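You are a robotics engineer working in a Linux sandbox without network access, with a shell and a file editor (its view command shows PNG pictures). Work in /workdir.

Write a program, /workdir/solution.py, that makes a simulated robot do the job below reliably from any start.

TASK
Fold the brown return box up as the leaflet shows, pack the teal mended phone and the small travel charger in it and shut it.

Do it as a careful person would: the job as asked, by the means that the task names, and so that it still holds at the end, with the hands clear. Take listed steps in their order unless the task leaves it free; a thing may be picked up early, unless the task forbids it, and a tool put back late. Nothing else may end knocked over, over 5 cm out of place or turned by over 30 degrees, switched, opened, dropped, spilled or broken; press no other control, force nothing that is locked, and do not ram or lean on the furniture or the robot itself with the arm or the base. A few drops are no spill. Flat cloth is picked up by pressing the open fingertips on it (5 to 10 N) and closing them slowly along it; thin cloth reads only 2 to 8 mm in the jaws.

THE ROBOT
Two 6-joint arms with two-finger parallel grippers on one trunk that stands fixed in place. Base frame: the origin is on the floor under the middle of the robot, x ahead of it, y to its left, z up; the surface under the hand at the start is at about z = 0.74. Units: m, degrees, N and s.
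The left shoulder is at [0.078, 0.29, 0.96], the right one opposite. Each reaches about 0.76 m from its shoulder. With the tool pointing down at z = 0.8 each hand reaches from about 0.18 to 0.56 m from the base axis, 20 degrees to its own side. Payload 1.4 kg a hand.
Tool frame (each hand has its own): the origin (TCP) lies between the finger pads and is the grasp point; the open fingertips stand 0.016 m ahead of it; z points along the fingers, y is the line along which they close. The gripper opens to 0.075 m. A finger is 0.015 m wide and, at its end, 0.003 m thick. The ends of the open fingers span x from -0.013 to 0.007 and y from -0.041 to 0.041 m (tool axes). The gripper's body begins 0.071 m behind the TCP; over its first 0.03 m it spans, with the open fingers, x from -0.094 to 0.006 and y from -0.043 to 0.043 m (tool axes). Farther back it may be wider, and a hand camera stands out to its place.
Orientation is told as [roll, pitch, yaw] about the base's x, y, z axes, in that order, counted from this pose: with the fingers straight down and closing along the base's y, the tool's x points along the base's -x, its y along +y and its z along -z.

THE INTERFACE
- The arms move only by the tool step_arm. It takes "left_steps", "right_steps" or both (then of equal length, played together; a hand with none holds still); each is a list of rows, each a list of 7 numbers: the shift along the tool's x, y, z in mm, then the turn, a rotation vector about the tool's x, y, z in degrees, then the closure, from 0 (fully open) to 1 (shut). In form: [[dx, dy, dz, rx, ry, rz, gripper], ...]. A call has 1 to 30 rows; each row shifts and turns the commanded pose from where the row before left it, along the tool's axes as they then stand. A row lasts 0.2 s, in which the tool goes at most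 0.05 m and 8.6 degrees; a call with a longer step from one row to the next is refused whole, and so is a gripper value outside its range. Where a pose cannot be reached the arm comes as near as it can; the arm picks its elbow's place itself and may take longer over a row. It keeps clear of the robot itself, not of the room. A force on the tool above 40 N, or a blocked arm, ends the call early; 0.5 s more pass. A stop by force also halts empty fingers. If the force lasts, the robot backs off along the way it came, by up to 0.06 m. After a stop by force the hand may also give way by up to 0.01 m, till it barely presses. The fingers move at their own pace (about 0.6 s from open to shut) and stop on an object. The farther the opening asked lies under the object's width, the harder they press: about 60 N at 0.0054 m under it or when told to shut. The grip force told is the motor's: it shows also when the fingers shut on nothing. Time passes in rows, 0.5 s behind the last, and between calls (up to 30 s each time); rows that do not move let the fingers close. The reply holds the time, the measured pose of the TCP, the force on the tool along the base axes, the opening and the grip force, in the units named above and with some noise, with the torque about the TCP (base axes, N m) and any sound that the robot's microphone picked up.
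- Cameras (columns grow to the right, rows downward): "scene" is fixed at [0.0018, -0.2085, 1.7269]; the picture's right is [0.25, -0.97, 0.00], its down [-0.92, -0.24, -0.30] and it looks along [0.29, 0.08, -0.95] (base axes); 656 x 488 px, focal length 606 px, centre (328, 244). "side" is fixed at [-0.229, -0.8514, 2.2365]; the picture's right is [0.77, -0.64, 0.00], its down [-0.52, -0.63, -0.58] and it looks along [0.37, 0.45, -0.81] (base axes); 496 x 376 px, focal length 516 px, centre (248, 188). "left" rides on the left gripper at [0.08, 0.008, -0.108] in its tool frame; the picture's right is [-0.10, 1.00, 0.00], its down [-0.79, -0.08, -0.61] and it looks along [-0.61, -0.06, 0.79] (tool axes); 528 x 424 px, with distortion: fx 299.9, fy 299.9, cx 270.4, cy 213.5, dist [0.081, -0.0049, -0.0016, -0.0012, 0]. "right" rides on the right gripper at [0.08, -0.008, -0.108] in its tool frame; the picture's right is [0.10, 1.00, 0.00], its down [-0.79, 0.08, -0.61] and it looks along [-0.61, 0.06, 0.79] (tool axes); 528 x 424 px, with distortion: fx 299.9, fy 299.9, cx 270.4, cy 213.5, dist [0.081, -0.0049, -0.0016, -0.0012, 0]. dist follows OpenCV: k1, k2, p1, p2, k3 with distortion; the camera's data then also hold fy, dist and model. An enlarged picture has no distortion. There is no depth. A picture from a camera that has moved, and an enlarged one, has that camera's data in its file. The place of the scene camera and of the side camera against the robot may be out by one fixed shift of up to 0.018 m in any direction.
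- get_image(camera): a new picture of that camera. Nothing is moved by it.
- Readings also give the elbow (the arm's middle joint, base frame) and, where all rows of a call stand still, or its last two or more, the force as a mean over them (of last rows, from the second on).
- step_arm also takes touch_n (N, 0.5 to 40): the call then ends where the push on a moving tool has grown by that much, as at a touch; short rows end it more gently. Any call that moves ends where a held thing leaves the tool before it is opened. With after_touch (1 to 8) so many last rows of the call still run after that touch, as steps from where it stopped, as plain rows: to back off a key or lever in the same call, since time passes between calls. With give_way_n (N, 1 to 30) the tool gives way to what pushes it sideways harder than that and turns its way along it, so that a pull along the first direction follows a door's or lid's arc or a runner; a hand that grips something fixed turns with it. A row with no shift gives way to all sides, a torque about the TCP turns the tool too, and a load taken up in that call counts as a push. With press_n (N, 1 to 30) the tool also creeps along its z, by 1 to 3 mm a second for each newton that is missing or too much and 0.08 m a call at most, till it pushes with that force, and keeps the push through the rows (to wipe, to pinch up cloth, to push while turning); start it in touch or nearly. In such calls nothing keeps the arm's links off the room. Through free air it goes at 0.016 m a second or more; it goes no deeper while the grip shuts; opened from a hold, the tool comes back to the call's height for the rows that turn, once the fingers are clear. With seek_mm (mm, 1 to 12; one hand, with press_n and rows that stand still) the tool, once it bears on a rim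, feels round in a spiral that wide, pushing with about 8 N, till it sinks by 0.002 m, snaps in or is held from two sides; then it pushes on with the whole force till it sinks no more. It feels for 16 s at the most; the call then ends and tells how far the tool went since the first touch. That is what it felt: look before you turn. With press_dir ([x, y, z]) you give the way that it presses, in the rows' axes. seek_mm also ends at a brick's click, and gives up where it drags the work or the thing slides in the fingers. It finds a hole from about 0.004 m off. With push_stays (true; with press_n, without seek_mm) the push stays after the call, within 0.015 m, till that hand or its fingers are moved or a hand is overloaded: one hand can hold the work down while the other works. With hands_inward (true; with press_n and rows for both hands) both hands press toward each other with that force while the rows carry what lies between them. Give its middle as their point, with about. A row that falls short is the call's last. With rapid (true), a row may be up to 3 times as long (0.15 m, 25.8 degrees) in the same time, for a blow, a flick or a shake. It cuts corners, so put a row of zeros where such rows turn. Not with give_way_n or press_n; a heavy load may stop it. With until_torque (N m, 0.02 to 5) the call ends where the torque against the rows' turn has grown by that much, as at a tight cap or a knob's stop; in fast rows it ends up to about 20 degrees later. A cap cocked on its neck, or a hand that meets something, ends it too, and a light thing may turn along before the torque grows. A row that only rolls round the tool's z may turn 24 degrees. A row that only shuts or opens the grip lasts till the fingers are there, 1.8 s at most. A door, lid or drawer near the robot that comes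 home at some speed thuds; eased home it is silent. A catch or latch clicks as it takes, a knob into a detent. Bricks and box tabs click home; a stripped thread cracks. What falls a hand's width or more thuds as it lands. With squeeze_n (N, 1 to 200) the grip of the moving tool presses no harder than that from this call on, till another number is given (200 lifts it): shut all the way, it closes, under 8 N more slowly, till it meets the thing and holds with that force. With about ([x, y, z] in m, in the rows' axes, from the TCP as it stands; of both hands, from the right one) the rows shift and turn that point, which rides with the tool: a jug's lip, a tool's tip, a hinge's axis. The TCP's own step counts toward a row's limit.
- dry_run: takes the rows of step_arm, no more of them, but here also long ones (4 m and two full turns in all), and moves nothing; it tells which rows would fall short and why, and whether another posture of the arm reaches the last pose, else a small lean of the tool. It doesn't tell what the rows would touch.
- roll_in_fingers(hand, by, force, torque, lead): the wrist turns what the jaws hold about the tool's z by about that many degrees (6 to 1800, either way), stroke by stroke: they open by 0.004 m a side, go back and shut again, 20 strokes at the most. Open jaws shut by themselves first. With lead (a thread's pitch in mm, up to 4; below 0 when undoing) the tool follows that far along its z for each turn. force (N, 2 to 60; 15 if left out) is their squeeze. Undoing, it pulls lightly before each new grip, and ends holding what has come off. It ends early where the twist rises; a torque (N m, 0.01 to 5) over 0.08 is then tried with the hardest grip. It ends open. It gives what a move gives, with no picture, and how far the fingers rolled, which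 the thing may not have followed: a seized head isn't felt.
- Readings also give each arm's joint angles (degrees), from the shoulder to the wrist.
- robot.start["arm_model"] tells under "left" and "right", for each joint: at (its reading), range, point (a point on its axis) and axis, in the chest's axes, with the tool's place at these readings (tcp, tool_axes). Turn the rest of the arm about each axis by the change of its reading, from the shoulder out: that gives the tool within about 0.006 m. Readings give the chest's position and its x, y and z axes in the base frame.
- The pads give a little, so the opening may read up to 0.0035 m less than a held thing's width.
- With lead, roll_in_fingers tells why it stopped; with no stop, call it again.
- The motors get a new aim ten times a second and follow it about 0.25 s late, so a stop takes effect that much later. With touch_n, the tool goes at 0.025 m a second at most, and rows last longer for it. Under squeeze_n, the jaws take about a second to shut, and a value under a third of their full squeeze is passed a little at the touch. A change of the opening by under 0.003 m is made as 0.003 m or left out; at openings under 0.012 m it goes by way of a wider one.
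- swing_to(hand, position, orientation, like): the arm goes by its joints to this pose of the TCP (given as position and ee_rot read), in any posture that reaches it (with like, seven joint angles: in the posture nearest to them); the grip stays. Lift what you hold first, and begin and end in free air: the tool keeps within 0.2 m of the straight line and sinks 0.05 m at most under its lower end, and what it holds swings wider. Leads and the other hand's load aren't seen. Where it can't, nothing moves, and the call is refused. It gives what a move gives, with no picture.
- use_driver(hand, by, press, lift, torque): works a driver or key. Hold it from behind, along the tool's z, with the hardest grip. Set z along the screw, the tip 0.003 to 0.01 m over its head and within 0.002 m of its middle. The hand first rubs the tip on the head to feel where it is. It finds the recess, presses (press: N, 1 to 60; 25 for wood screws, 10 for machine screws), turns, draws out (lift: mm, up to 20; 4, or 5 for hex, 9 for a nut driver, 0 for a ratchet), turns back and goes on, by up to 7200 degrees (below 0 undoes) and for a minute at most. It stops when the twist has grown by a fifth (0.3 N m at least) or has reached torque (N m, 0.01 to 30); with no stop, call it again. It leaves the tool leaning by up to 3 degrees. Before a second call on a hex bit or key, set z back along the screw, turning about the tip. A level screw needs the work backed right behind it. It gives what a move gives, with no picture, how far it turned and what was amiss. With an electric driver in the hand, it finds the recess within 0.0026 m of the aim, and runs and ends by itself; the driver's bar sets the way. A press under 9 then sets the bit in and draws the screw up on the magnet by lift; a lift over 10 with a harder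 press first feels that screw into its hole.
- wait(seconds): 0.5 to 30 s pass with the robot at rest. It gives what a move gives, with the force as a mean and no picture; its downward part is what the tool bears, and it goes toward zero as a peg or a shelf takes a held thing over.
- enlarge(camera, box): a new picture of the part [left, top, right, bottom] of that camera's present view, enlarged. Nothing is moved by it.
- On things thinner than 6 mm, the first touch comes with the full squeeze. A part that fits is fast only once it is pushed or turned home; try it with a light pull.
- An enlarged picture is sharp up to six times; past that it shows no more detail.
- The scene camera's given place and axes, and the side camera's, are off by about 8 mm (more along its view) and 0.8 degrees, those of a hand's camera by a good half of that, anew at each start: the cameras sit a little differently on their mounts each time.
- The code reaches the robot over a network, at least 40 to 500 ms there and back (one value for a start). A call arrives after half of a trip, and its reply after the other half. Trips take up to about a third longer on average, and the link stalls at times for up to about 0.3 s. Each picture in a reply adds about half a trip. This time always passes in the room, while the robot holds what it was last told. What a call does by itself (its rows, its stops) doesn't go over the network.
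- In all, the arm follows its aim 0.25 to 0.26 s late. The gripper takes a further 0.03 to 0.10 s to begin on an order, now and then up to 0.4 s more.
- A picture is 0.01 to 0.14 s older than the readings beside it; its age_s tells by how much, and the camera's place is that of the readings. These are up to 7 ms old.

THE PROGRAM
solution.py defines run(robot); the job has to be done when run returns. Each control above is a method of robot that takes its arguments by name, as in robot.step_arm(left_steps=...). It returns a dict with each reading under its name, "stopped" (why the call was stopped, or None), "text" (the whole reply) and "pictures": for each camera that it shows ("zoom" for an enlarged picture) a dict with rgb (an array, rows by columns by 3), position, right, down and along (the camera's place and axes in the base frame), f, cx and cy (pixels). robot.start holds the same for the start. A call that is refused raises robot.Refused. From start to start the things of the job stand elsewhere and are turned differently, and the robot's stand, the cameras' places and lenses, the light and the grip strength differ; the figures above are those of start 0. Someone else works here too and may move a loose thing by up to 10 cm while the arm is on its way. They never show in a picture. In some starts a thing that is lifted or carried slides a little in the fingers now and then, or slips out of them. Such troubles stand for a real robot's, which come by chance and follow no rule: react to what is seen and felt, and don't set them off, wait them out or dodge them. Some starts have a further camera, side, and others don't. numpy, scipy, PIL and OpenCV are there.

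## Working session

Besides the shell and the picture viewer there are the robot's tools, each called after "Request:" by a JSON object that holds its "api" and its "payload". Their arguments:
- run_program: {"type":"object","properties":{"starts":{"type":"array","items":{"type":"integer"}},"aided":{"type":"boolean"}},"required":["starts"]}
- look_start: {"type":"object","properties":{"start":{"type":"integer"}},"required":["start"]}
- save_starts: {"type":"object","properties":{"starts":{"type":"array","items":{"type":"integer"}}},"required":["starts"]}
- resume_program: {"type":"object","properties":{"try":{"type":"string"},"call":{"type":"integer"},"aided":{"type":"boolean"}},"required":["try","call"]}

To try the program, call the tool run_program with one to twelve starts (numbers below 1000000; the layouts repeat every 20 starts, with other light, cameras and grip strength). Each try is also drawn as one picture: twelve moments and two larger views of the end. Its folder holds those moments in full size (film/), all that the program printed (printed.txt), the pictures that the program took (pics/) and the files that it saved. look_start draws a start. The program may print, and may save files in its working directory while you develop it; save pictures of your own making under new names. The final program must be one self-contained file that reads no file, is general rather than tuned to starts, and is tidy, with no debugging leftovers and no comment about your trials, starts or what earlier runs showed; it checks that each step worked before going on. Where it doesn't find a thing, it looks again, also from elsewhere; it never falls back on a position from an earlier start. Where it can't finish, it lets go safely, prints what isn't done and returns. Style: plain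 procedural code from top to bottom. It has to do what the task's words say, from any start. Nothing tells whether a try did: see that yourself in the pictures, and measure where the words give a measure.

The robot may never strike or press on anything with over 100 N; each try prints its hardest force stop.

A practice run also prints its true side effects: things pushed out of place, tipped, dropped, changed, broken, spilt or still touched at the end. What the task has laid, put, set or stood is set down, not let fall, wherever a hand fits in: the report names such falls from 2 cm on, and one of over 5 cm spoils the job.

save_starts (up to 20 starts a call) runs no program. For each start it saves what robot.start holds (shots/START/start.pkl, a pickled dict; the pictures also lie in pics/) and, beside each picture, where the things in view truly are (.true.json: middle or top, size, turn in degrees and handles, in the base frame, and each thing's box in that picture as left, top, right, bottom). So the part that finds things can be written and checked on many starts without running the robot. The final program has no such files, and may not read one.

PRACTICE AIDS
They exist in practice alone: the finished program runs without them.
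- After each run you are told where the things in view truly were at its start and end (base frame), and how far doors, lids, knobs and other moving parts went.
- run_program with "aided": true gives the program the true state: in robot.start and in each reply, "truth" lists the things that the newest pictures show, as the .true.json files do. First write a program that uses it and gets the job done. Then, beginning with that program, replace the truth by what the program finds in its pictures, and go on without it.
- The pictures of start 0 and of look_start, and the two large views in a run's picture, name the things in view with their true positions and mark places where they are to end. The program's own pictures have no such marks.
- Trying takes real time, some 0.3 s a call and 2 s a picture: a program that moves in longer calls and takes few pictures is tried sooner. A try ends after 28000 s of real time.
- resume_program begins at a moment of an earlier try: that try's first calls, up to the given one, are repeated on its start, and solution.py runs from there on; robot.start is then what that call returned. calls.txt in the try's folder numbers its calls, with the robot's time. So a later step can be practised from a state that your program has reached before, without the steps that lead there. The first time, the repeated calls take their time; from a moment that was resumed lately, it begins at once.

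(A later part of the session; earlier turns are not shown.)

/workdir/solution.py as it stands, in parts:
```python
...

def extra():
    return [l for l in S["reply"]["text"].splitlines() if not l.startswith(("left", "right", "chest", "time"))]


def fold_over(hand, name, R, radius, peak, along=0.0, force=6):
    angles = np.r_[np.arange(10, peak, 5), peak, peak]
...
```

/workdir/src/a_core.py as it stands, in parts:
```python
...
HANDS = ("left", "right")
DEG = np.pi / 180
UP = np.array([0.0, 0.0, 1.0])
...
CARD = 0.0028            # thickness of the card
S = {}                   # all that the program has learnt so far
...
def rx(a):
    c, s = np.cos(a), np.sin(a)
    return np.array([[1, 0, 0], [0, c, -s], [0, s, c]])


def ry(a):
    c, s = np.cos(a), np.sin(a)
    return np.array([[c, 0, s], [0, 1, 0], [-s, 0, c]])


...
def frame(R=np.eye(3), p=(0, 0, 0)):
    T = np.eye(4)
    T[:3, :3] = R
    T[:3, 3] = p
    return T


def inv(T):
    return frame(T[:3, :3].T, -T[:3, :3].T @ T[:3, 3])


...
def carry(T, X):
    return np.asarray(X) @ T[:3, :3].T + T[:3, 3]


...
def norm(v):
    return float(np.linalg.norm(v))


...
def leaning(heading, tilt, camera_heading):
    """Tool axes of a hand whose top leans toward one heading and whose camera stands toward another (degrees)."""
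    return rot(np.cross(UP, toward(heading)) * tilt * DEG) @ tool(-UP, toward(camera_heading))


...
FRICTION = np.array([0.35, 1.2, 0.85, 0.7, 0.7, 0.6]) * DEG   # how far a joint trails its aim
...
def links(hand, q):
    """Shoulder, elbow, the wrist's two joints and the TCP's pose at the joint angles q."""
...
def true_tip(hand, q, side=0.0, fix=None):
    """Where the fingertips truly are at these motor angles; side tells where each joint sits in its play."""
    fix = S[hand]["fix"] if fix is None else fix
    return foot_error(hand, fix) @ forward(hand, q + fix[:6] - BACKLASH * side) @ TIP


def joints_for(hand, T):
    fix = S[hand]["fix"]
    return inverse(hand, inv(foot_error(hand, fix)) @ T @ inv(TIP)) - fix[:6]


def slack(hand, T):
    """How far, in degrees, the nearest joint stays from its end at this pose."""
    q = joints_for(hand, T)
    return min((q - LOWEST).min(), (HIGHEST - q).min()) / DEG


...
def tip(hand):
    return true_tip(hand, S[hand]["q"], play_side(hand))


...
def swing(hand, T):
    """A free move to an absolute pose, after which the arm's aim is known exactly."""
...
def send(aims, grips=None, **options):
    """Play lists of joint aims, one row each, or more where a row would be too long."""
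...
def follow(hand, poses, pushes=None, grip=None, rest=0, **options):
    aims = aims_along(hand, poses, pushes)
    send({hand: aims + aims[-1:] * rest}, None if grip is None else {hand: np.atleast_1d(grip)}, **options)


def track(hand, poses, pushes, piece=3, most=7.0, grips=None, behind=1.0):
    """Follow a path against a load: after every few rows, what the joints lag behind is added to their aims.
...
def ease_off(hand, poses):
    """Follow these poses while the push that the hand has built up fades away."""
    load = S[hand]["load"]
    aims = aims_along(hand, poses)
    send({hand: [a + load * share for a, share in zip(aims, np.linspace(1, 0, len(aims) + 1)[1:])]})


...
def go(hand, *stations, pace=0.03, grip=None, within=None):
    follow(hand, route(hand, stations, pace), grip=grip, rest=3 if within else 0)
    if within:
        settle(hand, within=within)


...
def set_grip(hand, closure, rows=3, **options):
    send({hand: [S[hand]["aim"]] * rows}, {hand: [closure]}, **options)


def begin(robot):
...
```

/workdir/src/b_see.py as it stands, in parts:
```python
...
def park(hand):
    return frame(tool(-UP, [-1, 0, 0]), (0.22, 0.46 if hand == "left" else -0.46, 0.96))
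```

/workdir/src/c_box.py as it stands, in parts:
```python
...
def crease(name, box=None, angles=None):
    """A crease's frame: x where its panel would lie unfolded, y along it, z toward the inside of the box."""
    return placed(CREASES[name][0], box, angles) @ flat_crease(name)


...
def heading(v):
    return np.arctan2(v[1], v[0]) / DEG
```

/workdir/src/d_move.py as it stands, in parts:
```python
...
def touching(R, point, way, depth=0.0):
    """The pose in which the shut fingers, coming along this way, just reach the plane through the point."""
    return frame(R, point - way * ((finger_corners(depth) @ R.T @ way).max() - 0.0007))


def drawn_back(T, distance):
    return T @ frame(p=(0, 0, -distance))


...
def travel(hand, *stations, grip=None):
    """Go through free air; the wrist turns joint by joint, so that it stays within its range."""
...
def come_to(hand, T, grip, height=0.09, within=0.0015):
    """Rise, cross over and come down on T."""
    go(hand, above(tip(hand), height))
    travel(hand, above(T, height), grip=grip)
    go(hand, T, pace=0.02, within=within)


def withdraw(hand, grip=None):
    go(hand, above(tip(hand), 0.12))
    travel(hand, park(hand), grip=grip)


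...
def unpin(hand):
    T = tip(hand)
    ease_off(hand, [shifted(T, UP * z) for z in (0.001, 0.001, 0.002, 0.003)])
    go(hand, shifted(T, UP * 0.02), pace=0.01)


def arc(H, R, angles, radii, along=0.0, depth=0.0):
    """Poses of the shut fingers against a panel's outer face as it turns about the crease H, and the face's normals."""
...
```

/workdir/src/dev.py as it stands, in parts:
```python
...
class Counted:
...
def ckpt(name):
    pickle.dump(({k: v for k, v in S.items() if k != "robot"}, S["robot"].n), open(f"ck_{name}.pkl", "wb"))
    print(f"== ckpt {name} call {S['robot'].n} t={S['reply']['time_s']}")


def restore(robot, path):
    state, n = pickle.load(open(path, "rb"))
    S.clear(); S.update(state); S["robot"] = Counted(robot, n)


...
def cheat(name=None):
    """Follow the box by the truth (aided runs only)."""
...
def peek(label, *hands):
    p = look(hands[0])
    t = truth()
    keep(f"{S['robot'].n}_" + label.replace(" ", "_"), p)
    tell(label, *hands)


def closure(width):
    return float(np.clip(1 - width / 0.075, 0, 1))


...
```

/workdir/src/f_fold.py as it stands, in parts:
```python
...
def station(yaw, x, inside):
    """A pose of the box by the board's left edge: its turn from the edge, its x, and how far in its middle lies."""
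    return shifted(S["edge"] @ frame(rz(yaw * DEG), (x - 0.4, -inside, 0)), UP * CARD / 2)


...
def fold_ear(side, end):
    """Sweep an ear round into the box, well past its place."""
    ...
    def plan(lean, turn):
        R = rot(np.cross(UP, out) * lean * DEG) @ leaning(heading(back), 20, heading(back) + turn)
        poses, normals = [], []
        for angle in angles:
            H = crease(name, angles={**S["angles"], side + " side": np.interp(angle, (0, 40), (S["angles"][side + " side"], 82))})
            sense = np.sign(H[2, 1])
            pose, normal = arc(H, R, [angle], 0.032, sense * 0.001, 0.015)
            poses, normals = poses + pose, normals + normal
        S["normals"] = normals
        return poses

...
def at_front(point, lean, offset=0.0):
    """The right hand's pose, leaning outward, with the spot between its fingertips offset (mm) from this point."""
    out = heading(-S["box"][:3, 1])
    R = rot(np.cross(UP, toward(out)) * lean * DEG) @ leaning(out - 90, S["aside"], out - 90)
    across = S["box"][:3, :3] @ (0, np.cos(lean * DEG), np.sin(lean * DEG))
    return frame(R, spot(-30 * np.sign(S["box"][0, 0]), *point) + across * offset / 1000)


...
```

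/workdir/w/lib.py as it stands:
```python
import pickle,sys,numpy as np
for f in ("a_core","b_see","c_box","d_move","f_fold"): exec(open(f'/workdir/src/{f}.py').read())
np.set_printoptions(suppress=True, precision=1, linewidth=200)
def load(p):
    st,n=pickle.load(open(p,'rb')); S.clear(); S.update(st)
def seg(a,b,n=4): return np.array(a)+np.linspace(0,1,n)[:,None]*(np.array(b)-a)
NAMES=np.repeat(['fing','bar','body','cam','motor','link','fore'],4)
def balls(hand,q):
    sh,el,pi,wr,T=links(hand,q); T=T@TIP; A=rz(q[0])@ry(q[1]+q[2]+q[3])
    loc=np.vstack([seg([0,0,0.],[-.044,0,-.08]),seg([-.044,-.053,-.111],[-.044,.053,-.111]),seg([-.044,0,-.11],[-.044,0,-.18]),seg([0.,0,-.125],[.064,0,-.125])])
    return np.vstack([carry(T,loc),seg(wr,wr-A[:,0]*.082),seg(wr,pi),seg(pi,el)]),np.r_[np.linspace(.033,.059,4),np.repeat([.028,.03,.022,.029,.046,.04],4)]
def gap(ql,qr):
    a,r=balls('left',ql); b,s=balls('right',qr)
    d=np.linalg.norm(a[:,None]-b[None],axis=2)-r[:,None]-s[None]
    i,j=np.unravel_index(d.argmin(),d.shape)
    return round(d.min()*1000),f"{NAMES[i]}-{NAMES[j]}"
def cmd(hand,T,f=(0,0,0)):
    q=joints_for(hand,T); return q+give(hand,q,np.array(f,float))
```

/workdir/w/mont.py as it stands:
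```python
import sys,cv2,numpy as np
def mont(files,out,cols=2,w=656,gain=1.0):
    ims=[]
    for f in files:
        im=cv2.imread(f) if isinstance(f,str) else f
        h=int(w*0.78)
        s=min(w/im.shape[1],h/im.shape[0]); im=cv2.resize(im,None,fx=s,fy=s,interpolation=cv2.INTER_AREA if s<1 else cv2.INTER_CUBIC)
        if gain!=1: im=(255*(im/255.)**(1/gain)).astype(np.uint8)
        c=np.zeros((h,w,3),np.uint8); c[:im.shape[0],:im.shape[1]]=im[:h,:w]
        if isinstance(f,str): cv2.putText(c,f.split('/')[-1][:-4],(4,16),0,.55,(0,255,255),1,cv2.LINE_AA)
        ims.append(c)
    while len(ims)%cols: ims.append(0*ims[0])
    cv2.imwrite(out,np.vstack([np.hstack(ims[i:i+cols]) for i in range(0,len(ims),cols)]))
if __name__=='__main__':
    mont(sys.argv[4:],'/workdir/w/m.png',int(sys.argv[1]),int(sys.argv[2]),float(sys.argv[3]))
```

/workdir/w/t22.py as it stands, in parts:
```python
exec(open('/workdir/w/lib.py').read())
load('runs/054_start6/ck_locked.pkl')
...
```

```bash
cd /workdir; cat > src/g_lid.py <<'EOF'


def take_front(point=(-58.1, 20)):
    """Take the finished front wall between the right hand's fingers."""
    hold = at_front(point, 0)
    come_to("right", hold, closure(0.034))
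    set_grip("right", 1.0, rows=5, squeeze_n=30)
    return inv(S["box"]) @ hold


def release_front():
    ease_off("right", [tip("right")] * 2)
    set_grip("right", closure(0.03), squeeze_n=200)
    withdraw("right")


def raise_back(hold):
    """Tilt the tray so that the left hand gets under the lid's end, and swing the back wall upright with the lid on it."""
    pivot = S["box"] @ frame(p=(0, -0.063, 0))
    go("right", pivot @ frame(rx(6 * DEG)) @ inv(pivot) @ S["box"] @ hold, pace=0.004, within=0.002)
    peek("tilted", "right")
    H = crease("back")
    out = heading(H[:3, 0])
    R = leaning(out, 52, out + 90)
    come_to("left", touching(R, carry(H, (0.205, 0, 0.001)), -UP), 1.0)
    poses, normals = arc(H, R, np.r_[np.arange(2, 105, 3), 104], np.r_[np.linspace(0.172, 0.14, 20), [0.14] * 16])
    go("left", poses[0], pace=0.008)
    follow("right", [S["box"] @ hold] * 3, [[(-UP * 4, None)]] * 3)
    peek("under", "left")
    follow("left", poses[1:], rest=2)
    peek("back up", "left", "right")
    follow("left", poses[:11:-1])
    go("left", drawn_back(tip("left"), 0.06))


def crease_flat(name, R, along, radius):
    """Rock the box onto its lid, so that a wing or the flap comes down on the left hand's fingertips, and fold that flat."""
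    back = S["angles"]["back"]
    flat = {**S["angles"], "back": 0, "lid": 0}
    H = crease(name, angles=flat)
    along *= np.sign(H[:3, 1] @ S["box"][:3, 1]) if "wing" in name else 1
    angles = np.r_[np.arange(10, 179, 6), 178, 178]
    poses, normals = arc(H, R, angles, radius, along)
    under = touching(R, carry(H, (radius - 0.001, along, -CARD / 2)), -UP)
    come_to("left", drawn_back(under, 0.05), 1.0)
    go("left", under, pace=0.012, within=0.0015)
    front = heading(-S["box"][:3, 1])
    lean = leaning(front, 30, front - 90)
    rock = []
    for angle in np.linspace(back + 10, 0, 16):
        P = crease("back") @ frame(ry(-angle * DEG))
        rock.append(touching(lean, carry(P, (0.094, 0, CARD / 2)), -P[:3, 2]))
    come_to("right", rock[0], 1.0, 0.12)
    forces = np.r_[np.zeros(len(rock) - 3), np.linspace(1, 20, 8)]
    follow("right", rock + rock[-1:] * 5, [[(-UP * f, None)] for f in forces], rest=2)
    peek("rocked", "left", "right")
    track("left", poses, [[(n * 5, None)] for n in normals])
    peek(name + " peak", "left")
    ease_off("left", poses[-5:10:-1])
    go("left", drawn_back(tip("left"), 0.06), pace=0.01)
    unpin("right")
    follow("right", rock[-5::-1])
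    for hand in HANDS:
        withdraw(hand)
EOF
cat > mk.sh <<'EOF'
#!/bin/bash
cd /workdir/src; if [ $# = 0 ]; then set a_core.py b_see.py c_box.py d_move.py f_fold.py g_lid.py dev.py e_cal.py x.py; fi; cat "$@" > ../solution.py; python3 -m py_compile ../solution.py
EOF
python3 - <<'EOF'
s=open('/workdir/src/f_fold.py').read()
s=s.replace('(S["angles"][side + " side"], 82))})','(S["angles"][side + " side"], max(82, S["angles"][side + " side"])))})')
open('/workdir/src/f_fold.py','w').write(s)
s=open('/workdir/src/dev.py').read()
s+='''

def extra():
    return [l for l in S["reply"]["text"].splitlines() if not l.startswith(("left", "right", "chest", "time"))]
'''
open('/workdir/src/dev.py','w').write(s)
s=open('/workdir/w/lib.py').read()
s=s.replace('"f_fold")','"f_fold","g_lid")')
open('/workdir/w/lib.py','w').write(s)
EOF
cat > src/x.py <<'EOF'


def run(robot):
    restore(robot, "/workdir/runs/054_start6/ck_locked.pkl")
    S["aside"] = 15
    hold = take_front()
    fold_ear("left", "back")
    peek("ear", "left")
    withdraw("left")
    S["box"] = station(0, 0.36, 0.175)
    go("right", S["box"] @ hold, pace=0.01, within=0.002)
    ckpt("ear")
    raise_back(hold)
    release_front()
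    withdraw("left")
    cheat("back")
    ckpt("back")
    crease_flat("right wing", leaning(75, 55, 165), 0.025, 0.021)
    cheat("rwing")
    ckpt("rwing")
EOF
./mk.sh
```

```text
(no output)
```

Request:
{"api": "resume_program", "payload": {"try": "054_start6", "call": 399, "aided": true}}

```text
start 6: the program crashed; ended at 563 s after 28 calls; force stops 0; side effects: return box front is still touched; return box inner is still touched; return box left back ear is still touched; picture: runs/055_start6/film.png
truly, at the start (base frame, m): brown return box middle [0.405, 0.143, 0.747], turned -92.0 degrees; teal mended phone middle [0.484, -0.181, 0.754], turned -107.0 degrees; brown return box inside top [0.407, 0.143, 0.749], turned -92.0 degrees; small travel charger middle [0.29, -0.237, 0.757], turned 96.0 degrees; brown return box left front ear middle [0.327, 0.247, 0.747], turned to -0.0 degrees (shut 90.0, open 0.0); brown return box left side middle [0.409, 0.244, 0.747], turned to -0.0 degrees (shut 90.0, open 0.0); brown return box inner wall middle [0.278, 0.148, 0.747], turned to 0.0 degrees (shut 90.0, open 0.0); brown return box left back ear middle [0.489, 0.241, 0.747], turned to 0.0 degrees (shut 90.0, open 0.0); brown return box wall top middle [0.301, 0.147, 0.747], turned to 0.0 degrees (shut 90.0, open 0.0); brown return box front wall middle [0.324, 0.146, 0.747], turned to -0.0 degrees (shut 90.0, open 0.0)
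truly, at the end (base frame, m): brown return box middle [0.349, 0.139, 0.749], turned 1.0 degrees; teal mended phone middle [0.484, -0.181, 0.754], turned -107.0 degrees; brown return box inside top [0.349, 0.141, 0.751], turned 1.0 degrees; small travel charger middle [0.29, -0.237, 0.757], turned 96.0 degrees; brown return box left back ear middle [0.287, 0.193, 0.768], turned to 98.5 degrees (shut 90.0, open 0.0); brown return box left front ear middle [0.292, 0.08, 0.77], turned to 89.5 degrees (shut 90.0, open 0.0); brown return box wall top middle [0.35, 0.082, 0.789], turned to 88.0 degrees (shut 90.0, open 0.0); brown return box inner wall middle [0.35, 0.085, 0.77], turned to 92.6 degrees (shut 90.0, open 0.0); brown return box front wall middle [0.35, 0.078, 0.77], turned to 89.4 degrees (shut 90.0, open 0.0); brown return box back wall middle [0.347, 0.221, 0.748], turned to -0.4 degrees (shut 90.0, open 0.0); brown return box left side middle [0.267, 0.138, 0.768], turned to 88.9 degrees (shut 90.0, open 0.0); brown return box right front ear middle [0.408, 0.083, 0.771], turned to 89.5 degrees (shut 90.0, open 0.0); brown return box left lid wing middle [0.253, 0.297, 0.745], turned to 1.3 degrees (shut 90.0, open 0.0); brown return box lid middle [0.345, 0.297, 0.745], turned to -0.5 degrees (shut 90.0, open 0.0); brown return box right back ear middle [0.407, 0.204, 0.768], turned to 78.7 degrees (shut 90.0, open 0.0); brown return box right side middle [0.43, 0.142, 0.77], turned to 88.9 degrees (shut 90.0, open 0.0)
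truly, parts that move: brown return box left front ear turns from 90 (shut) to 0 (open) degrees: -0 at the start, -0 to 89.8 on the way, 89.5 at the end; brown return box left side turns from 90 (shut) to 0 (open) degrees: -0 at the start, -0 to 88.9 on the way, 88.9 at the end; brown return box inner wall turns from 90 (shut) to 0 (open) degrees: 0 at the start, 0 to 92.6 on the way, 92.6 at the end; brown return box left back ear turns from 90 (shut) to 0 (open) degrees: 0 at the start, 0 to 98.5 on the way, 98.5 at the end; brown return box wall top turns from 90 (shut) to 0 (open) degrees: 0 at the start, 0 to 89.3 on the way, 88 at the end; brown return box front wall turns from 90 (shut) to 0 (open) degrees: -0 at the start, -0 to 90.5 on the way, 89.4 at the end; brown return box right front ear turns from 90 (shut) to 0 (open) degrees: 89.8 at the start, 89.5 to 89.8 on the way, 89.5 at the end; brown return box right side turns from 90 (shut) to 0 (open) degrees: 88.9 at the start, 88.9 to 88.9 on the way, 88.9 at the end
w0 [-98.9  91.4  13.4] [-6.6  2.  -7.8] F [-0.9 -0.2  0.1] Lfront ear 90, top 88, inner 92, front 89, Lside 89, Rfront ear 90, Rside 89
w0 [-80.4  91.8  17.4] [ 4.7 -0.1 -3.9] F [-2.  -1.   0.5] Lfront ear 90, top 88, inner 92, front 89, Lside 89, Rfront ear 90, Rside 89
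w0 [-78.3  91.1  15.1] [-2.2 -1.2 -6.4] F [-1.9  0.3  0.1] Lfront ear 90, top 88, inner 92, front 89, Lside 89, Rfront ear 90, Rside 89
w0 [-69.9  88.3  15.5] [-3.5 -1.1 -6.2] F [-2.5  0.7  0.6] Lfront ear 90, top 88, inner 92, front 89, Lside 89, Rfront ear 90, Rside 89
w0 [-65.5  82.1  15.6] [-8.2 -0.5 -6.3] F [-1.   1.   0.1] Lfront ear 90, top 88, inner 92, front 89, Lside 89, Rfront ear 90, Rside 89
w0 [-62.3  76.1  13.9] [-11.3   1.5  -8.1] F [-1.2  1.   0.8] Lfront ear 90, top 88, inner 92, front 89, Lside 89, Rfront ear 90, Rside 89
w0 [-58.8  68.7  13.6] [-11.4   4.5  -8.5] F [-1.3  1.1  1.1] Lfront ear 90, top 88, inner 93, front 89, Lside 89, Rfront ear 90, Rside 89
Traceback (most recent call last):
  File "solution.py", line 1367, in run
    fold_ear("left", "back")
    ~~~~~~~~^^^^^^^^^^^^^^^^
  File "solution.py", line 1005, in fold_ear
    track("left", poses, pushes, most=3)
    ~~~~~^^^^^^^^^^^^^^^^^^^^^^^^^^^^^^^
  File "solution.py", line 290, in track
    send({hand: [a + extra for a in part]}, None if grips is None else {hand: grips[i:i + piece][-len(part):]})
    ~~~~^^^^^^^^^^^^^^^^^^^^^^^^^^^^^^^^^^^^^^^^^^^^^^^^^^^^^^^^^^^^^^^^^^^^^^^^^^^^^^^^^^^^^^^^^^^^^^^^^^^^^^^
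  File "solution.py", line 243, in send
    raise GiveUp(str({k: v for k, v in reply.items() if "out of reach" in k}))
<run_path>.GiveUp: {'left hand out of reach, approached as far as the arm can': 'row 1 (row 1: the arm would meet the other arm; short by 0.005 m and 1.0 degrees)'}
```

```bash
cd /workdir; ls runs/055_start6/film runs/055_start6/*.png; python3 w/mont.py 2 700 0.8 runs/055_start6/film/$(ls runs/055_start6/film | tail -1) runs/055_start6/film/$(ls runs/055_start6/film | tail -2 | head -1) $(ls runs/055_start6/p_*.png | tail -1) $(ls runs/055_start6/p_*.png | head -1)
```

```text
runs/055_start6/film.png
runs/055_start6/p_414_tr.png
runs/055_start6/p_416_tr.png
runs/055_start6/p_418_tr.png
runs/055_start6/p_420_tr.png
runs/055_start6/p_422_tr.png
runs/055_start6/p_424_tr.png
runs/055_start6/p_426_tr.png

runs/055_start6/film:
00_515s.png
01_515s.png
02_515s.png
03_543s.png
04_543s.png
05_543s.png
06_543s.png
07_543s.png
08_543s.png
09_563s.png
10_563s.png
11_563s.png
```

View /workdir/w/m.png

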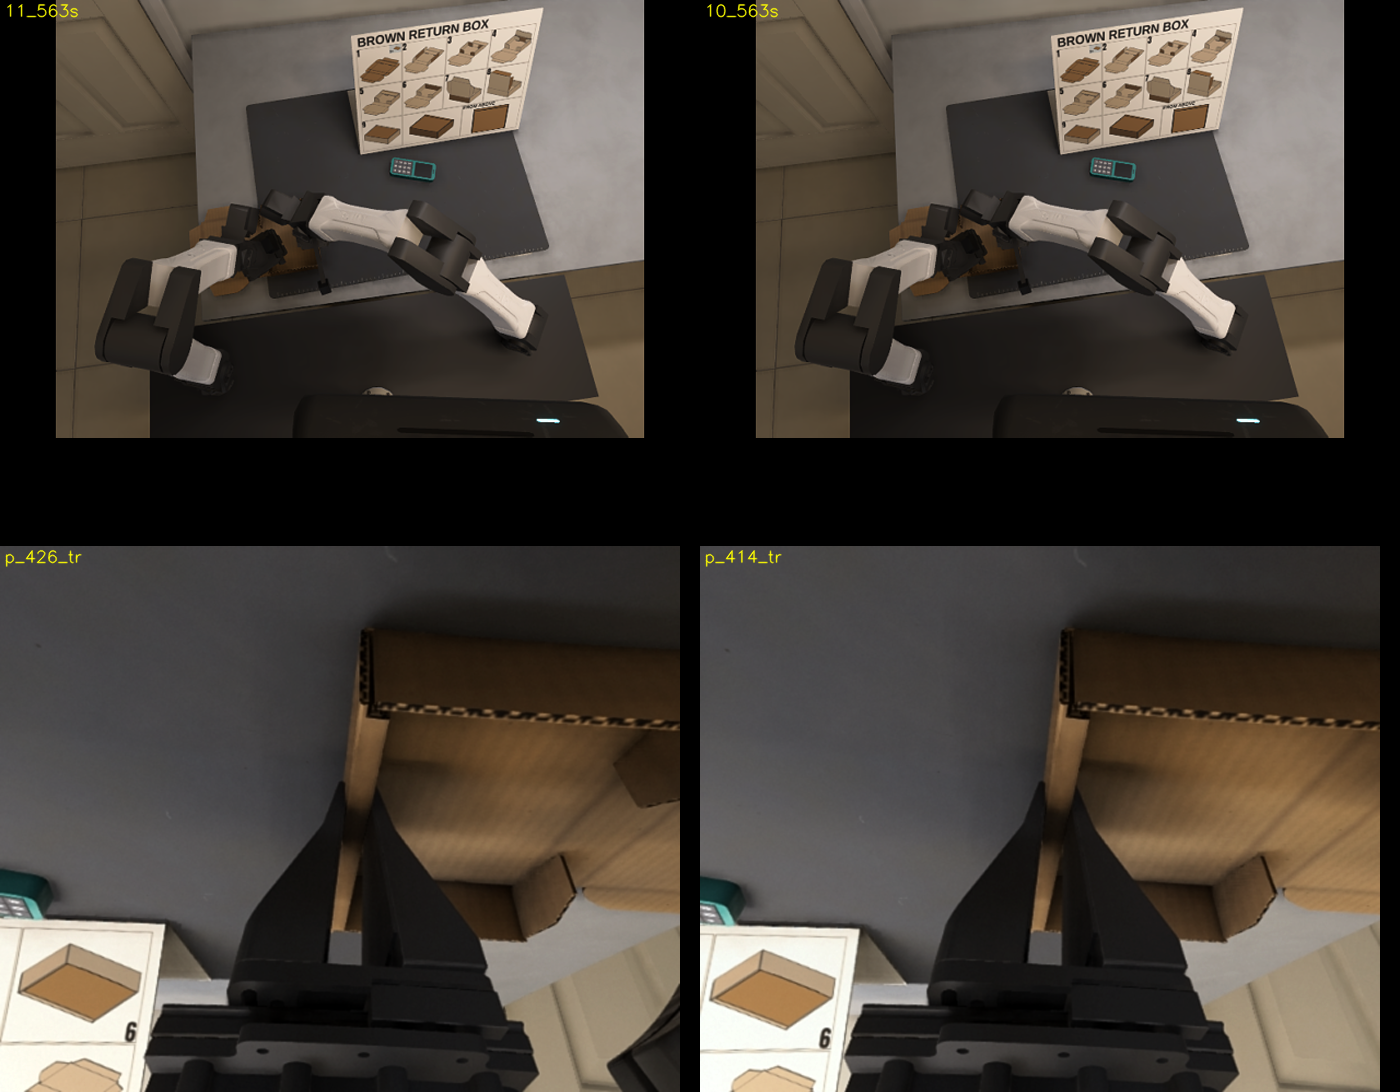

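```bash
cd /workdir; cat > src/x.py <<'EOF'


def run(robot):
    begin(Counted(robot))
    for hand in HANDS:
        swing(hand, park(hand))
    rng = np.random.default_rng(1)
    log = []
    for hand in HANDS:
        s = 1 if hand == "left" else -1
        n = 0
        while n < 26:
            x, y = rng.uniform(0.26, 0.52), (rng.uniform(0.05, 0.42) if hand == "left" else rng.uniform(-0.35, 0.2))
            hd = s * rng.uniform(40, 170)
            T = frame(leaning(hd, rng.uniform(0, 55), 180 + rng.uniform(-90, 90)), (x, y, rng.uniform(0.88, 0.92)))
            q = joints_for(hand, T)
            if slack(hand, T) < 8 or links(hand, q)[3][0] < 0.24 or norm(true_tip(hand, q)[:3, 3] - T[:3, 3]) > 0.002: continue
            if x > 0.42 and y < 0.1: continue
            n += 1
            try:
                travel(hand, T)
                for d, rows in ((rng.choice([-1, 1], 6), 2), (None, 2), (None, 6), (None, 6)):
                    way = d if d is not None else -way
                    a = S[hand]["aim"]
                    b = q + way * (FRICTION + 1.2 * DEG)
                    send({hand: list(np.linspace(a, b, rows + 1)[1:])})
                    q1 = S[hand]["q"]
                    send({hand: [b] * 3})
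                    log.append((hand, n, rows, way, b, q1, S[hand]["q"], np.array(S["reply"][hand + "_wrist_force"])))
            except GiveUp as e:
                print(hand, n, e); swing(hand, park(hand))
        travel(hand, park(hand))
    pickle.dump(log, open("log.pkl", "wb"))
EOF
./mk.sh
```

```text
(no output)
```

Request:
{"api": "run_program", "payload": {"starts": [6,1,2]}}

```text
start 6: the program ran to its end; ended at 732 s after 472 calls; force stops 0; side effects: none; picture: runs/056_start6/film.png
truly, at the start (base frame, m): brown return box middle [0.405, 0.143, 0.747], turned -92.0 degrees; teal mended phone middle [0.484, -0.181, 0.754], turned -107.0 degrees; brown return box inside top [0.407, 0.143, 0.749], turned -92.0 degrees; small travel charger middle [0.29, -0.237, 0.757], turned 96.0 degrees; brown return box left front ear middle [0.327, 0.247, 0.747], turned to -0.0 degrees (shut 90.0, open 0.0); brown return box left side middle [0.409, 0.244, 0.747], turned to -0.0 degrees (shut 90.0, open 0.0); brown return box inner wall middle [0.278, 0.148, 0.747], turned to 0.0 degrees (shut 90.0, open 0.0); brown return box left back ear middle [0.489, 0.241, 0.747], turned to 0.0 degrees (shut 90.0, open 0.0); brown return box wall top middle [0.301, 0.147, 0.747], turned to 0.0 degrees (shut 90.0, open 0.0); brown return box front wall middle [0.324, 0.146, 0.747], turned to -0.0 degrees (shut 90.0, open 0.0)
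truly, at the end (base frame, m): brown return box middle [0.405, 0.143, 0.747], turned -92.0 degrees; teal mended phone middle [0.484, -0.181, 0.754], turned -107.0 degrees; brown return box inside top [0.407, 0.143, 0.749], turned -92.0 degrees; small travel charger middle [0.29, -0.237, 0.757], turned 96.0 degrees; brown return box left front ear middle [0.327, 0.247, 0.747], turned to -0.0 degrees (shut 90.0, open 0.0); brown return box left side middle [0.409, 0.244, 0.747], turned to -0.0 degrees (shut 90.0, open 0.0); brown return box inner wall middle [0.278, 0.148, 0.747], turned to 0.0 degrees (shut 90.0, open 0.0); brown return box wall top middle [0.301, 0.147, 0.747], turned to 0.0 degrees (shut 90.0, open 0.0); brown return box front wall middle [0.324, 0.146, 0.747], turned to -0.0 degrees (shut 90.0, open 0.0); brown return box left back ear middle [0.489, 0.241, 0.747], turned to 0.0 degrees (shut 90.0, open 0.0)
truly, parts that move: brown return box left front ear turns from 90 (shut) to 0 (open) degrees: -0 at the start, -0 to -0 on the way, -0 at the end; brown return box left side turns from 90 (shut) to 0 (open) degrees: -0 at the start, -0 to -0 on the way, -0 at the end; brown return box inner wall turns from 90 (shut) to 0 (open) degrees: 0 at the start, 0 to 0 on the way, 0 at the end; brown return box left back ear turns from 90 (shut) to 0 (open) degrees: 0 at the start, 0 to 0 on the way, 0 at the end; brown return box wall top turns from 90 (shut) to 0 (open) degrees: 0 at the start, 0 to 0 on the way, 0 at the end; brown return box front wall turns from 90 (shut) to 0 (open) degrees: -0 at the start, -0 to -0 on the way, -0 at the end; brown return box back wall turns from 90 (shut) to 0 (open) degrees: 0 at the start, 0 to 0 on the way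, 0 at the end; brown return box left lid wing turns from 90 (shut) to 0 (open) degrees: 0 at the start, 0 to 0 on the way, 0 at the end

start 1: the program ran to its end; ended at 763 s after 472 calls; force stops 0; side effects: none; picture: runs/056_start1/film.png
truly, at the start (base frame, m): brown return box middle [0.468, 0.18, 0.747], turned -55.0 degrees; teal mended phone middle [0.472, -0.236, 0.754], turned 148.0 degrees; brown return box inside top [0.469, 0.181, 0.749], turned -55.0 degrees; small travel charger middle [0.416, -0.12, 0.757], turned -45.0 degrees; brown return box left side middle [0.41, 0.263, 0.747], turned to -0.0 degrees (shut 90.0, open 0.0); brown return box left front ear middle [0.342, 0.215, 0.747], turned to -0.0 degrees (shut 90.0, open 0.0); brown return box left back ear middle [0.476, 0.309, 0.747], turned to 0.0 degrees (shut 90.0, open 0.0); brown return box left lid wing middle [0.546, 0.346, 0.747], turned to 0.0 degrees (shut 90.0, open 0.0); brown return box front wall middle [0.401, 0.133, 0.747], turned to -0.0 degrees (shut 90.0, open 0.0); brown return box back wall middle [0.534, 0.227, 0.747], turned to -0.0 degrees (shut 90.0, open 0.0); brown return box wall top middle [0.382, 0.12, 0.747], turned to 0.0 degrees (shut 90.0, open 0.0); brown return box inner wall middle [0.364, 0.107, 0.747], turned to 0.0 degrees (shut 90.0, open 0.0); brown return box lid middle [0.596, 0.27, 0.747], turned to -0.0 degrees (shut 90.0, open 0.0)
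truly, at the end (base frame, m): brown return box middle [0.468, 0.18, 0.747], turned -55.0 degrees; teal mended phone middle [0.472, -0.236, 0.754], turned 148.0 degrees; brown return box inside top [0.469, 0.181, 0.749], turned -55.0 degrees; small travel charger middle [0.416, -0.12, 0.757], turned -45.0 degrees; brown return box left front ear middle [0.342, 0.215, 0.747], turned to -0.0 degrees (shut 90.0, open 0.0); brown return box left side middle [0.41, 0.263, 0.747], turned to -0.0 degrees (shut 90.0, open 0.0); brown return box left back ear middle [0.476, 0.309, 0.747], turned to 0.0 degrees (shut 90.0, open 0.0); brown return box left lid wing middle [0.546, 0.346, 0.747], turned to 0.0 degrees (shut 90.0, open 0.0); brown return box front wall middle [0.401, 0.133, 0.747], turned to -0.0 degrees (shut 90.0, open 0.0); brown return box wall top middle [0.382, 0.12, 0.747], turned to 0.0 degrees (shut 90.0, open 0.0); brown return box inner wall middle [0.364, 0.107, 0.747], turned to 0.0 degrees (shut 90.0, open 0.0)
truly, parts that move: brown return box left side turns from 90 (shut) to 0 (open) degrees: -0 at the start, -0 to -0 on the way, -0 at the end; brown return box left front ear turns from 90 (shut) to 0 (open) degrees: -0 at the start, -0 to -0 on the way, -0 at the end; brown return box left back ear turns from 90 (shut) to 0 (open) degrees: 0 at the start, 0 to 0 on the way, 0 at the end; brown return box left lid wing turns from 90 (shut) to 0 (open) degrees: 0 at the start, 0 to 0 on the way, 0 at the end; brown return box front wall turns from 90 (shut) to 0 (open) degrees: -0 at the start, -0 to -0 on the way, -0 at the end; brown return box back wall turns from 90 (shut) to 0 (open) degrees: -0 at the start, -0 to -0 on the way, -0 at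 the end; brown return box wall top turns from 90 (shut) to 0 (open) degrees: 0 at the start, 0 to 0 on the way, 0 at the end; brown return box inner wall turns from 90 (shut) to 0 (open) degrees: 0 at the start, 0 to 0 on the way, 0 at the end

start 2: the program ran to its end; ended at 824 s after 472 calls; force stops 0; side effects: none; picture: runs/056_start2/film.png
truly, at the start (base frame, m): brown return box middle [0.51, 0.247, 0.747], turned 135.0 degrees; teal mended phone middle [0.472, -0.142, 0.754], turned -161.0 degrees; brown return box inside top [0.509, 0.246, 0.749], turned 135.0 degrees; small travel charger middle [0.411, -0.047, 0.757], turned -152.0 degrees; brown return box right side middle [0.439, 0.319, 0.747], turned to 0.0 degrees (shut 90.0, open 0.0); brown return box right back ear middle [0.382, 0.262, 0.747], turned to 0.0 degrees (shut 90.0, open 0.0); brown return box right front ear middle [0.498, 0.377, 0.747], turned to -0.0 degrees (shut 90.0, open 0.0); brown return box right lid wing middle [0.332, 0.199, 0.747], turned to 0.0 degrees (shut 90.0, open 0.0); brown return box back wall middle [0.452, 0.19, 0.747], turned to -0.0 degrees (shut 90.0, open 0.0)
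truly, at the end (base frame, m): brown return box middle [0.51, 0.247, 0.747], turned 135.0 degrees; teal mended phone middle [0.472, -0.142, 0.754], turned -161.0 degrees; brown return box inside top [0.509, 0.246, 0.749], turned 135.0 degrees; small travel charger middle [0.411, -0.047, 0.757], turned -152.0 degrees; brown return box right back ear middle [0.382, 0.262, 0.747], turned to 0.0 degrees (shut 90.0, open 0.0); brown return box right side middle [0.439, 0.319, 0.747], turned to 0.0 degrees (shut 90.0, open 0.0); brown return box right lid wing middle [0.332, 0.199, 0.747], turned to 0.0 degrees (shut 90.0, open 0.0); brown return box right front ear middle [0.498, 0.377, 0.747], turned to -0.0 degrees (shut 90.0, open 0.0); brown return box back wall middle [0.452, 0.19, 0.747], turned to -0.0 degrees (shut 90.0, open 0.0); brown return box lid middle [0.398, 0.136, 0.747], turned to 0.0 degrees (shut 90.0, open 0.0); brown return box front wall middle [0.568, 0.304, 0.747], turned to -0.0 degrees (shut 90.0, open 0.0)
truly, parts that move: brown return box right side turns from 90 (shut) to 0 (open) degrees: 0 at the start, 0 to 0 on the way, 0 at the end; brown return box right back ear turns from 90 (shut) to 0 (open) degrees: 0 at the start, 0 to 0 on the way, 0 at the end; brown return box right front ear turns from 90 (shut) to 0 (open) degrees: -0 at the start, -0 to -0 on the way, -0 at the end; brown return box right lid wing turns from 90 (shut) to 0 (open) degrees: 0 at the start, 0 to 0 on the way, 0 at the end; brown return box back wall turns from 90 (shut) to 0 (open) degrees: -0 at the start, -0 to -0 on the way, -0 at the end; brown return box lid turns from 90 (shut) to 0 (open) degrees: 0 at the start, 0 to 0 on the way, 0 at the end;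 brown return box front wall turns from 90 (shut) to 0 (open) degrees: -0 at the start, -0 to -0 on the way, -0 at the end; brown return box left back ear turns from 90 (shut) to 0 (open) degrees: 0 at the start, 0 to 0 on the way, 0 at the end
```

```bash
cd /workdir; cat > w/t23.py <<'EOF'
exec(open('/workdir/w/lib.py').read())
np.set_printoptions(precision=2)
def grav(hand,q):
    # levers (m) of elbow, wrist pitch, wrist, hand's centre about each joint for gravity
    def pts(q):
        sh,el,pi,wr,T=links(hand,q); return np.array([el[2],pi[2],wr[2],carry(T,(-0.04,0,-0.10))[2]])
    return np.array([(pts(q+e*1e-5)-pts(q))/1e-5 for e in np.eye(6)])
for st in (6,1,2):
    L=pickle.load(open(f'runs/056_start{st}/log.pkl','rb'))
    for hand in HANDS:
        D=[l for l in L if l[0]==hand]
        for rows in (2,6):
            E=[l for i,l in enumerate(D) if l[2]==rows and i%4>0]
            lag=np.array([(l[4]-l[6])*l[3] for l in E])/DEG
            creep=np.array([(l[6]-l[5])*l[3] for l in E])/DEG
            print(st,hand,rows,'lag',lag.mean(0),'sd',lag.std(0),'creep',creep.mean(0))
        A=[l for i,l in enumerate(D) if i%4==2];B=[l for i,l in enumerate(D) if i%4==3]
        fr=np.array([((a[4]-a[6])*a[3]+(b[4]-b[6])*b[3])/2 for a,b in zip(A,B)])/DEG
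        bi=np.array([((a[4]-a[6])+(b[4]-b[6]))/2 for a,b in zip(A,B)])/DEG
        print('   friction',fr.mean(0),fr.std(0),'bias',bi.mean(0),bi.std(0))
        G=np.array([grav(hand,a[6]) for a in A])
        tau=G@np.array([1.5,1.0,0.5,0.9])*9.81
        for j in range(6):
            X=np.c_[np.ones(len(A)),np.abs(tau[:,j])]; c=np.linalg.lstsq(X,fr[:,j],rcond=None)[0]
            X2=np.c_[np.ones(len(A)),tau[:,j]]; c2=np.linalg.lstsq(X2,bi[:,j],rcond=None)[0]
            print('      j',j,'tau',tau[:,j].min().round(1),tau[:,j].max().round(1),'fr',c,(X@c-fr[:,j]).std().round(2),'bias',c2,(X2@c2-bi[:,j]).std().round(2))
EOF
python3 w/t23.py
```

```text
6 left 2 lag [0.18 0.92 0.64 0.66 0.77 0.49] sd [0.14 0.25 0.35 0.38 0.19 0.21] creep [0.03 0.08 0.04 0.35 0.34 0.38]
6 left 6 lag [0.32 1.11 0.71 0.6  0.78 0.55] sd [0.11 0.33 0.29 0.26 0.18 0.13] creep [0.02 0.05 0.07 0.14 0.14 0.14]
   friction [0.32 1.11 0.71 0.6  0.78 0.55] [0.06 0.26 0.19 0.18 0.12 0.08] bias [-0.02 -0.16 -0.1  -0.09  0.09 -0.05] [0.09 0.12 0.18 0.17 0.1  0.1 ]
      j 0 tau 0.0 0.0 fr [0.32 0.  ] 0.06 bias [-0.02  0.  ] 0.09
      j 1 tau -13.1 -4.0 fr [0.26 0.09] 0.12 bias [-0.18 -0.  ] 0.12
      j 2 tau -6.4 -4.2 fr [0.44 0.05] 0.19 bias [0.5  0.11] 0.17
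      j 3 tau -1.2 0.8 fr [0.46 0.37] 0.13 bias [-0.09  0.04] 0.17
      j 4 tau -0.0 0.4 fr [0.65 0.78] 0.08 bias [0.03 0.37] 0.09
      j 5 tau -0.0 0.0 fr [0.54 0.66] 0.07 bias [-0.01  3.37] 0.09
6 right 2 lag [0.26 0.78 0.77 0.57 0.69 0.63] sd [0.21 0.4  0.37 0.3  0.21 0.24] creep [0.03 0.07 0.05 0.35 0.34 0.31]
6 right 6 lag [0.34 1.01 0.78 0.54 0.7  0.62] sd [0.16 0.32 0.36 0.31 0.19 0.23] creep [0.03 0.06 0.05 0.15 0.13 0.14]
   friction [0.34 1.01 0.78 0.54 0.7  0.62] [0.09 0.28 0.17 0.2  0.16 0.14] bias [ 0.1  -0.06 -0.18 -0.09 -0.03  0.12] [0.09 0.14 0.25 0.22 0.1  0.14]
      j 0 tau 0.0 0.0 fr [0.34 0.  ] 0.09 bias [0.1 0. ] 0.09
      j 1 tau -14.1 -3.6 fr [0.31 0.08] 0.12 bias [-0.16 -0.01] 0.14
      j 2 tau -7.0 -5.1 fr [0.72 0.01] 0.17 bias [1.12 0.22] 0.24
      j 3 tau -1.2 0.4 fr [0.45 0.29] 0.18 bias [-0.11 -0.09] 0.21
      j 4 tau -0.4 0.2 fr [0.53 0.89] 0.1 bias [0.03 0.31] 0.08
      j 5 tau -0.0 0.0 fr [0.59 3.05] 0.14 bias [0.09 3.21] 0.14
1 left 2 lag [0.23 0.83 0.7  0.65 0.69 0.54] sd [0.3  0.41 0.49 0.38 0.21 0.24] creep [0.03 0.08 0.06 0.27 0.33 0.31]
1 left 6 lag [0.28 1.1  0.77 0.72 0.76 0.63] sd [0.14 0.3  0.32 0.31 0.2  0.16] creep [0.01 0.03 0.05 0.11 0.13 0.14]
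   friction [0.28 1.1  0.77 0.72 0.76 0.63] [0.09 0.2  0.22 0.18 0.16 0.12] bias [-0.04 -0.11 -0.05 -0.18  0.1  -0.02] [0.09 0.2  0.23 0.18 0.08 0.11]
      j 0 tau 0.0 0.0 fr [0.28 0.  ] 0.09 bias [-0.04  0.  ] 0.09
      j 1 tau -13.2 -3.9 fr [0.55 0.06] 0.13 bias [0.3  0.04] 0.16
      j 2 tau -6.4 -4.2 fr [0.52 0.04] 0.22 bias [-0.46 -0.07] 0.23
      j 3 tau -1.2 0.8 fr [0.62 0.29] 0.15 bias [-0.17  0.13] 0.17
      j 4 tau -0.0 0.4 fr [0.6  0.92] 0.11 bias [0.04 0.35] 0.07
      j 5 tau -0.0 0.0 fr [ 0.69 -4.74] 0.11 bias [-0.02 -0.76] 0.11
1 right 2 lag [0.3  0.68 0.59 0.55 0.73 0.46] sd [0.33 0.48 0.47 0.4  0.18 0.32] creep [0.02 0.07 0.08 0.32 0.33 0.31]
1 right 6 lag [0.29 1.04 0.72 0.68 0.74 0.53] sd [0.15 0.39 0.46 0.28 0.2  0.2 ] creep [0.03 0.04 0.07 0.11 0.14 0.16]
   friction [0.29 1.04 0.72 0.68 0.74 0.53] [0.11 0.29 0.24 0.15 0.15 0.13] bias [ 0.02 -0.18 -0.1  -0.03 -0.08  0.05] [0.1  0.2  0.38 0.23 0.11 0.14]
      j 0 tau 0.0 0.0 fr [0.29 0.  ] 0.11 bias [0.02 0.  ] 0.1
      j 1 tau -14.1 -3.6 fr [0.34 0.08] 0.13 bias [0.14 0.04] 0.16
      j 2 tau -7.0 -5.1 fr [0.62 0.02] 0.24 bias [-1.23 -0.19] 0.37
      j 3 tau -1.2 0.3 fr [0.6  0.25] 0.14 bias [0.01 0.18] 0.23
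      j 4 tau -0.4 0.2 fr [0.59 0.82] 0.1 bias [-0.04  0.2 ] 0.1
      j 5 tau -0.0 0.0 fr [ 0.56 -2.83] 0.13 bias [0.02 2.99] 0.14
2 left 2 lag [0.19 0.97 0.63 0.65 0.57 0.61] sd [0.23 0.38 0.51 0.43 0.2  0.26] creep [0.01 0.07 0.05 0.32 0.35 0.32]
2 left 6 lag [0.3  1.12 0.72 0.66 0.57 0.61] sd [0.12 0.35 0.37 0.28 0.16 0.21] creep [0.03 0.03 0.05 0.17 0.13 0.14]
   friction [0.3  1.12 0.72 0.66 0.57 0.61] [0.09 0.28 0.23 0.22 0.11 0.12] bias [-0.02 -0.15 -0.16 -0.05  0.07 -0.11] [0.07 0.15 0.24 0.18 0.09 0.13]
      j 0 tau 0.0 0.0 fr [0.3 0. ] 0.09 bias [-0.02  0.  ] 0.07
      j 1 tau -13.1 -3.9 fr [0.22 0.09] 0.13 bias [0.06 0.02] 0.13
      j 2 tau -6.3 -4.2 fr [0.72 0.  ] 0.23 bias [-0.01  0.03] 0.24
      j 3 tau -1.2 0.8 fr [0.5  0.43] 0.16 bias [-0.05  0.06] 0.17
      j 4 tau -0.0 0.4 fr [0.49 0.49] 0.09 bias [0.03 0.26] 0.08
      j 5 tau -0.0 0.0 fr [0.61 0.04] 0.12 bias [-0.11 -0.08] 0.13
2 right 2 lag [0.19 0.72 0.74 0.55 0.73 0.68] sd [0.31 0.38 0.49 0.35 0.25 0.35] creep [0.03 0.04 0.07 0.26 0.33 0.34]
2 right 6 lag [0.35 1.01 0.81 0.56 0.75 0.67] sd [0.15 0.44 0.36 0.33 0.18 0.24] creep [0.04 0.03 0.05 0.15 0.13 0.14]
   friction [0.35 1.01 0.81 0.56 0.75 0.67] [0.09 0.37 0.21 0.21 0.13 0.13] bias [ 0.07 -0.03 -0.15 -0.13 -0.07  0.14] [0.1  0.22 0.25 0.21 0.11 0.14]
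      j 0 tau 0.0 0.0 fr [0.35 0.  ] 0.09 bias [0.07 0.  ] 0.1
      j 1 tau -14.1 -3.6 fr [0.12 0.1 ] 0.18 bias [0.17 0.02] 0.21
      j 2 tau -7.0 -5.1 fr [0.79 0.  ] 0.21 bias [1.18 0.23] 0.23
      j 3 tau -1.2 0.4 fr [0.45 0.33] 0.19 bias [-0.08  0.24] 0.19
      j 4 tau -0.4 0.2 fr [0.63 0.62] 0.1 bias [-0.02  0.31] 0.1
      j 5 tau -0.0 0.0 fr [ 0.68 -0.8 ] 0.13 bias [0.11 2.39] 0.14
```

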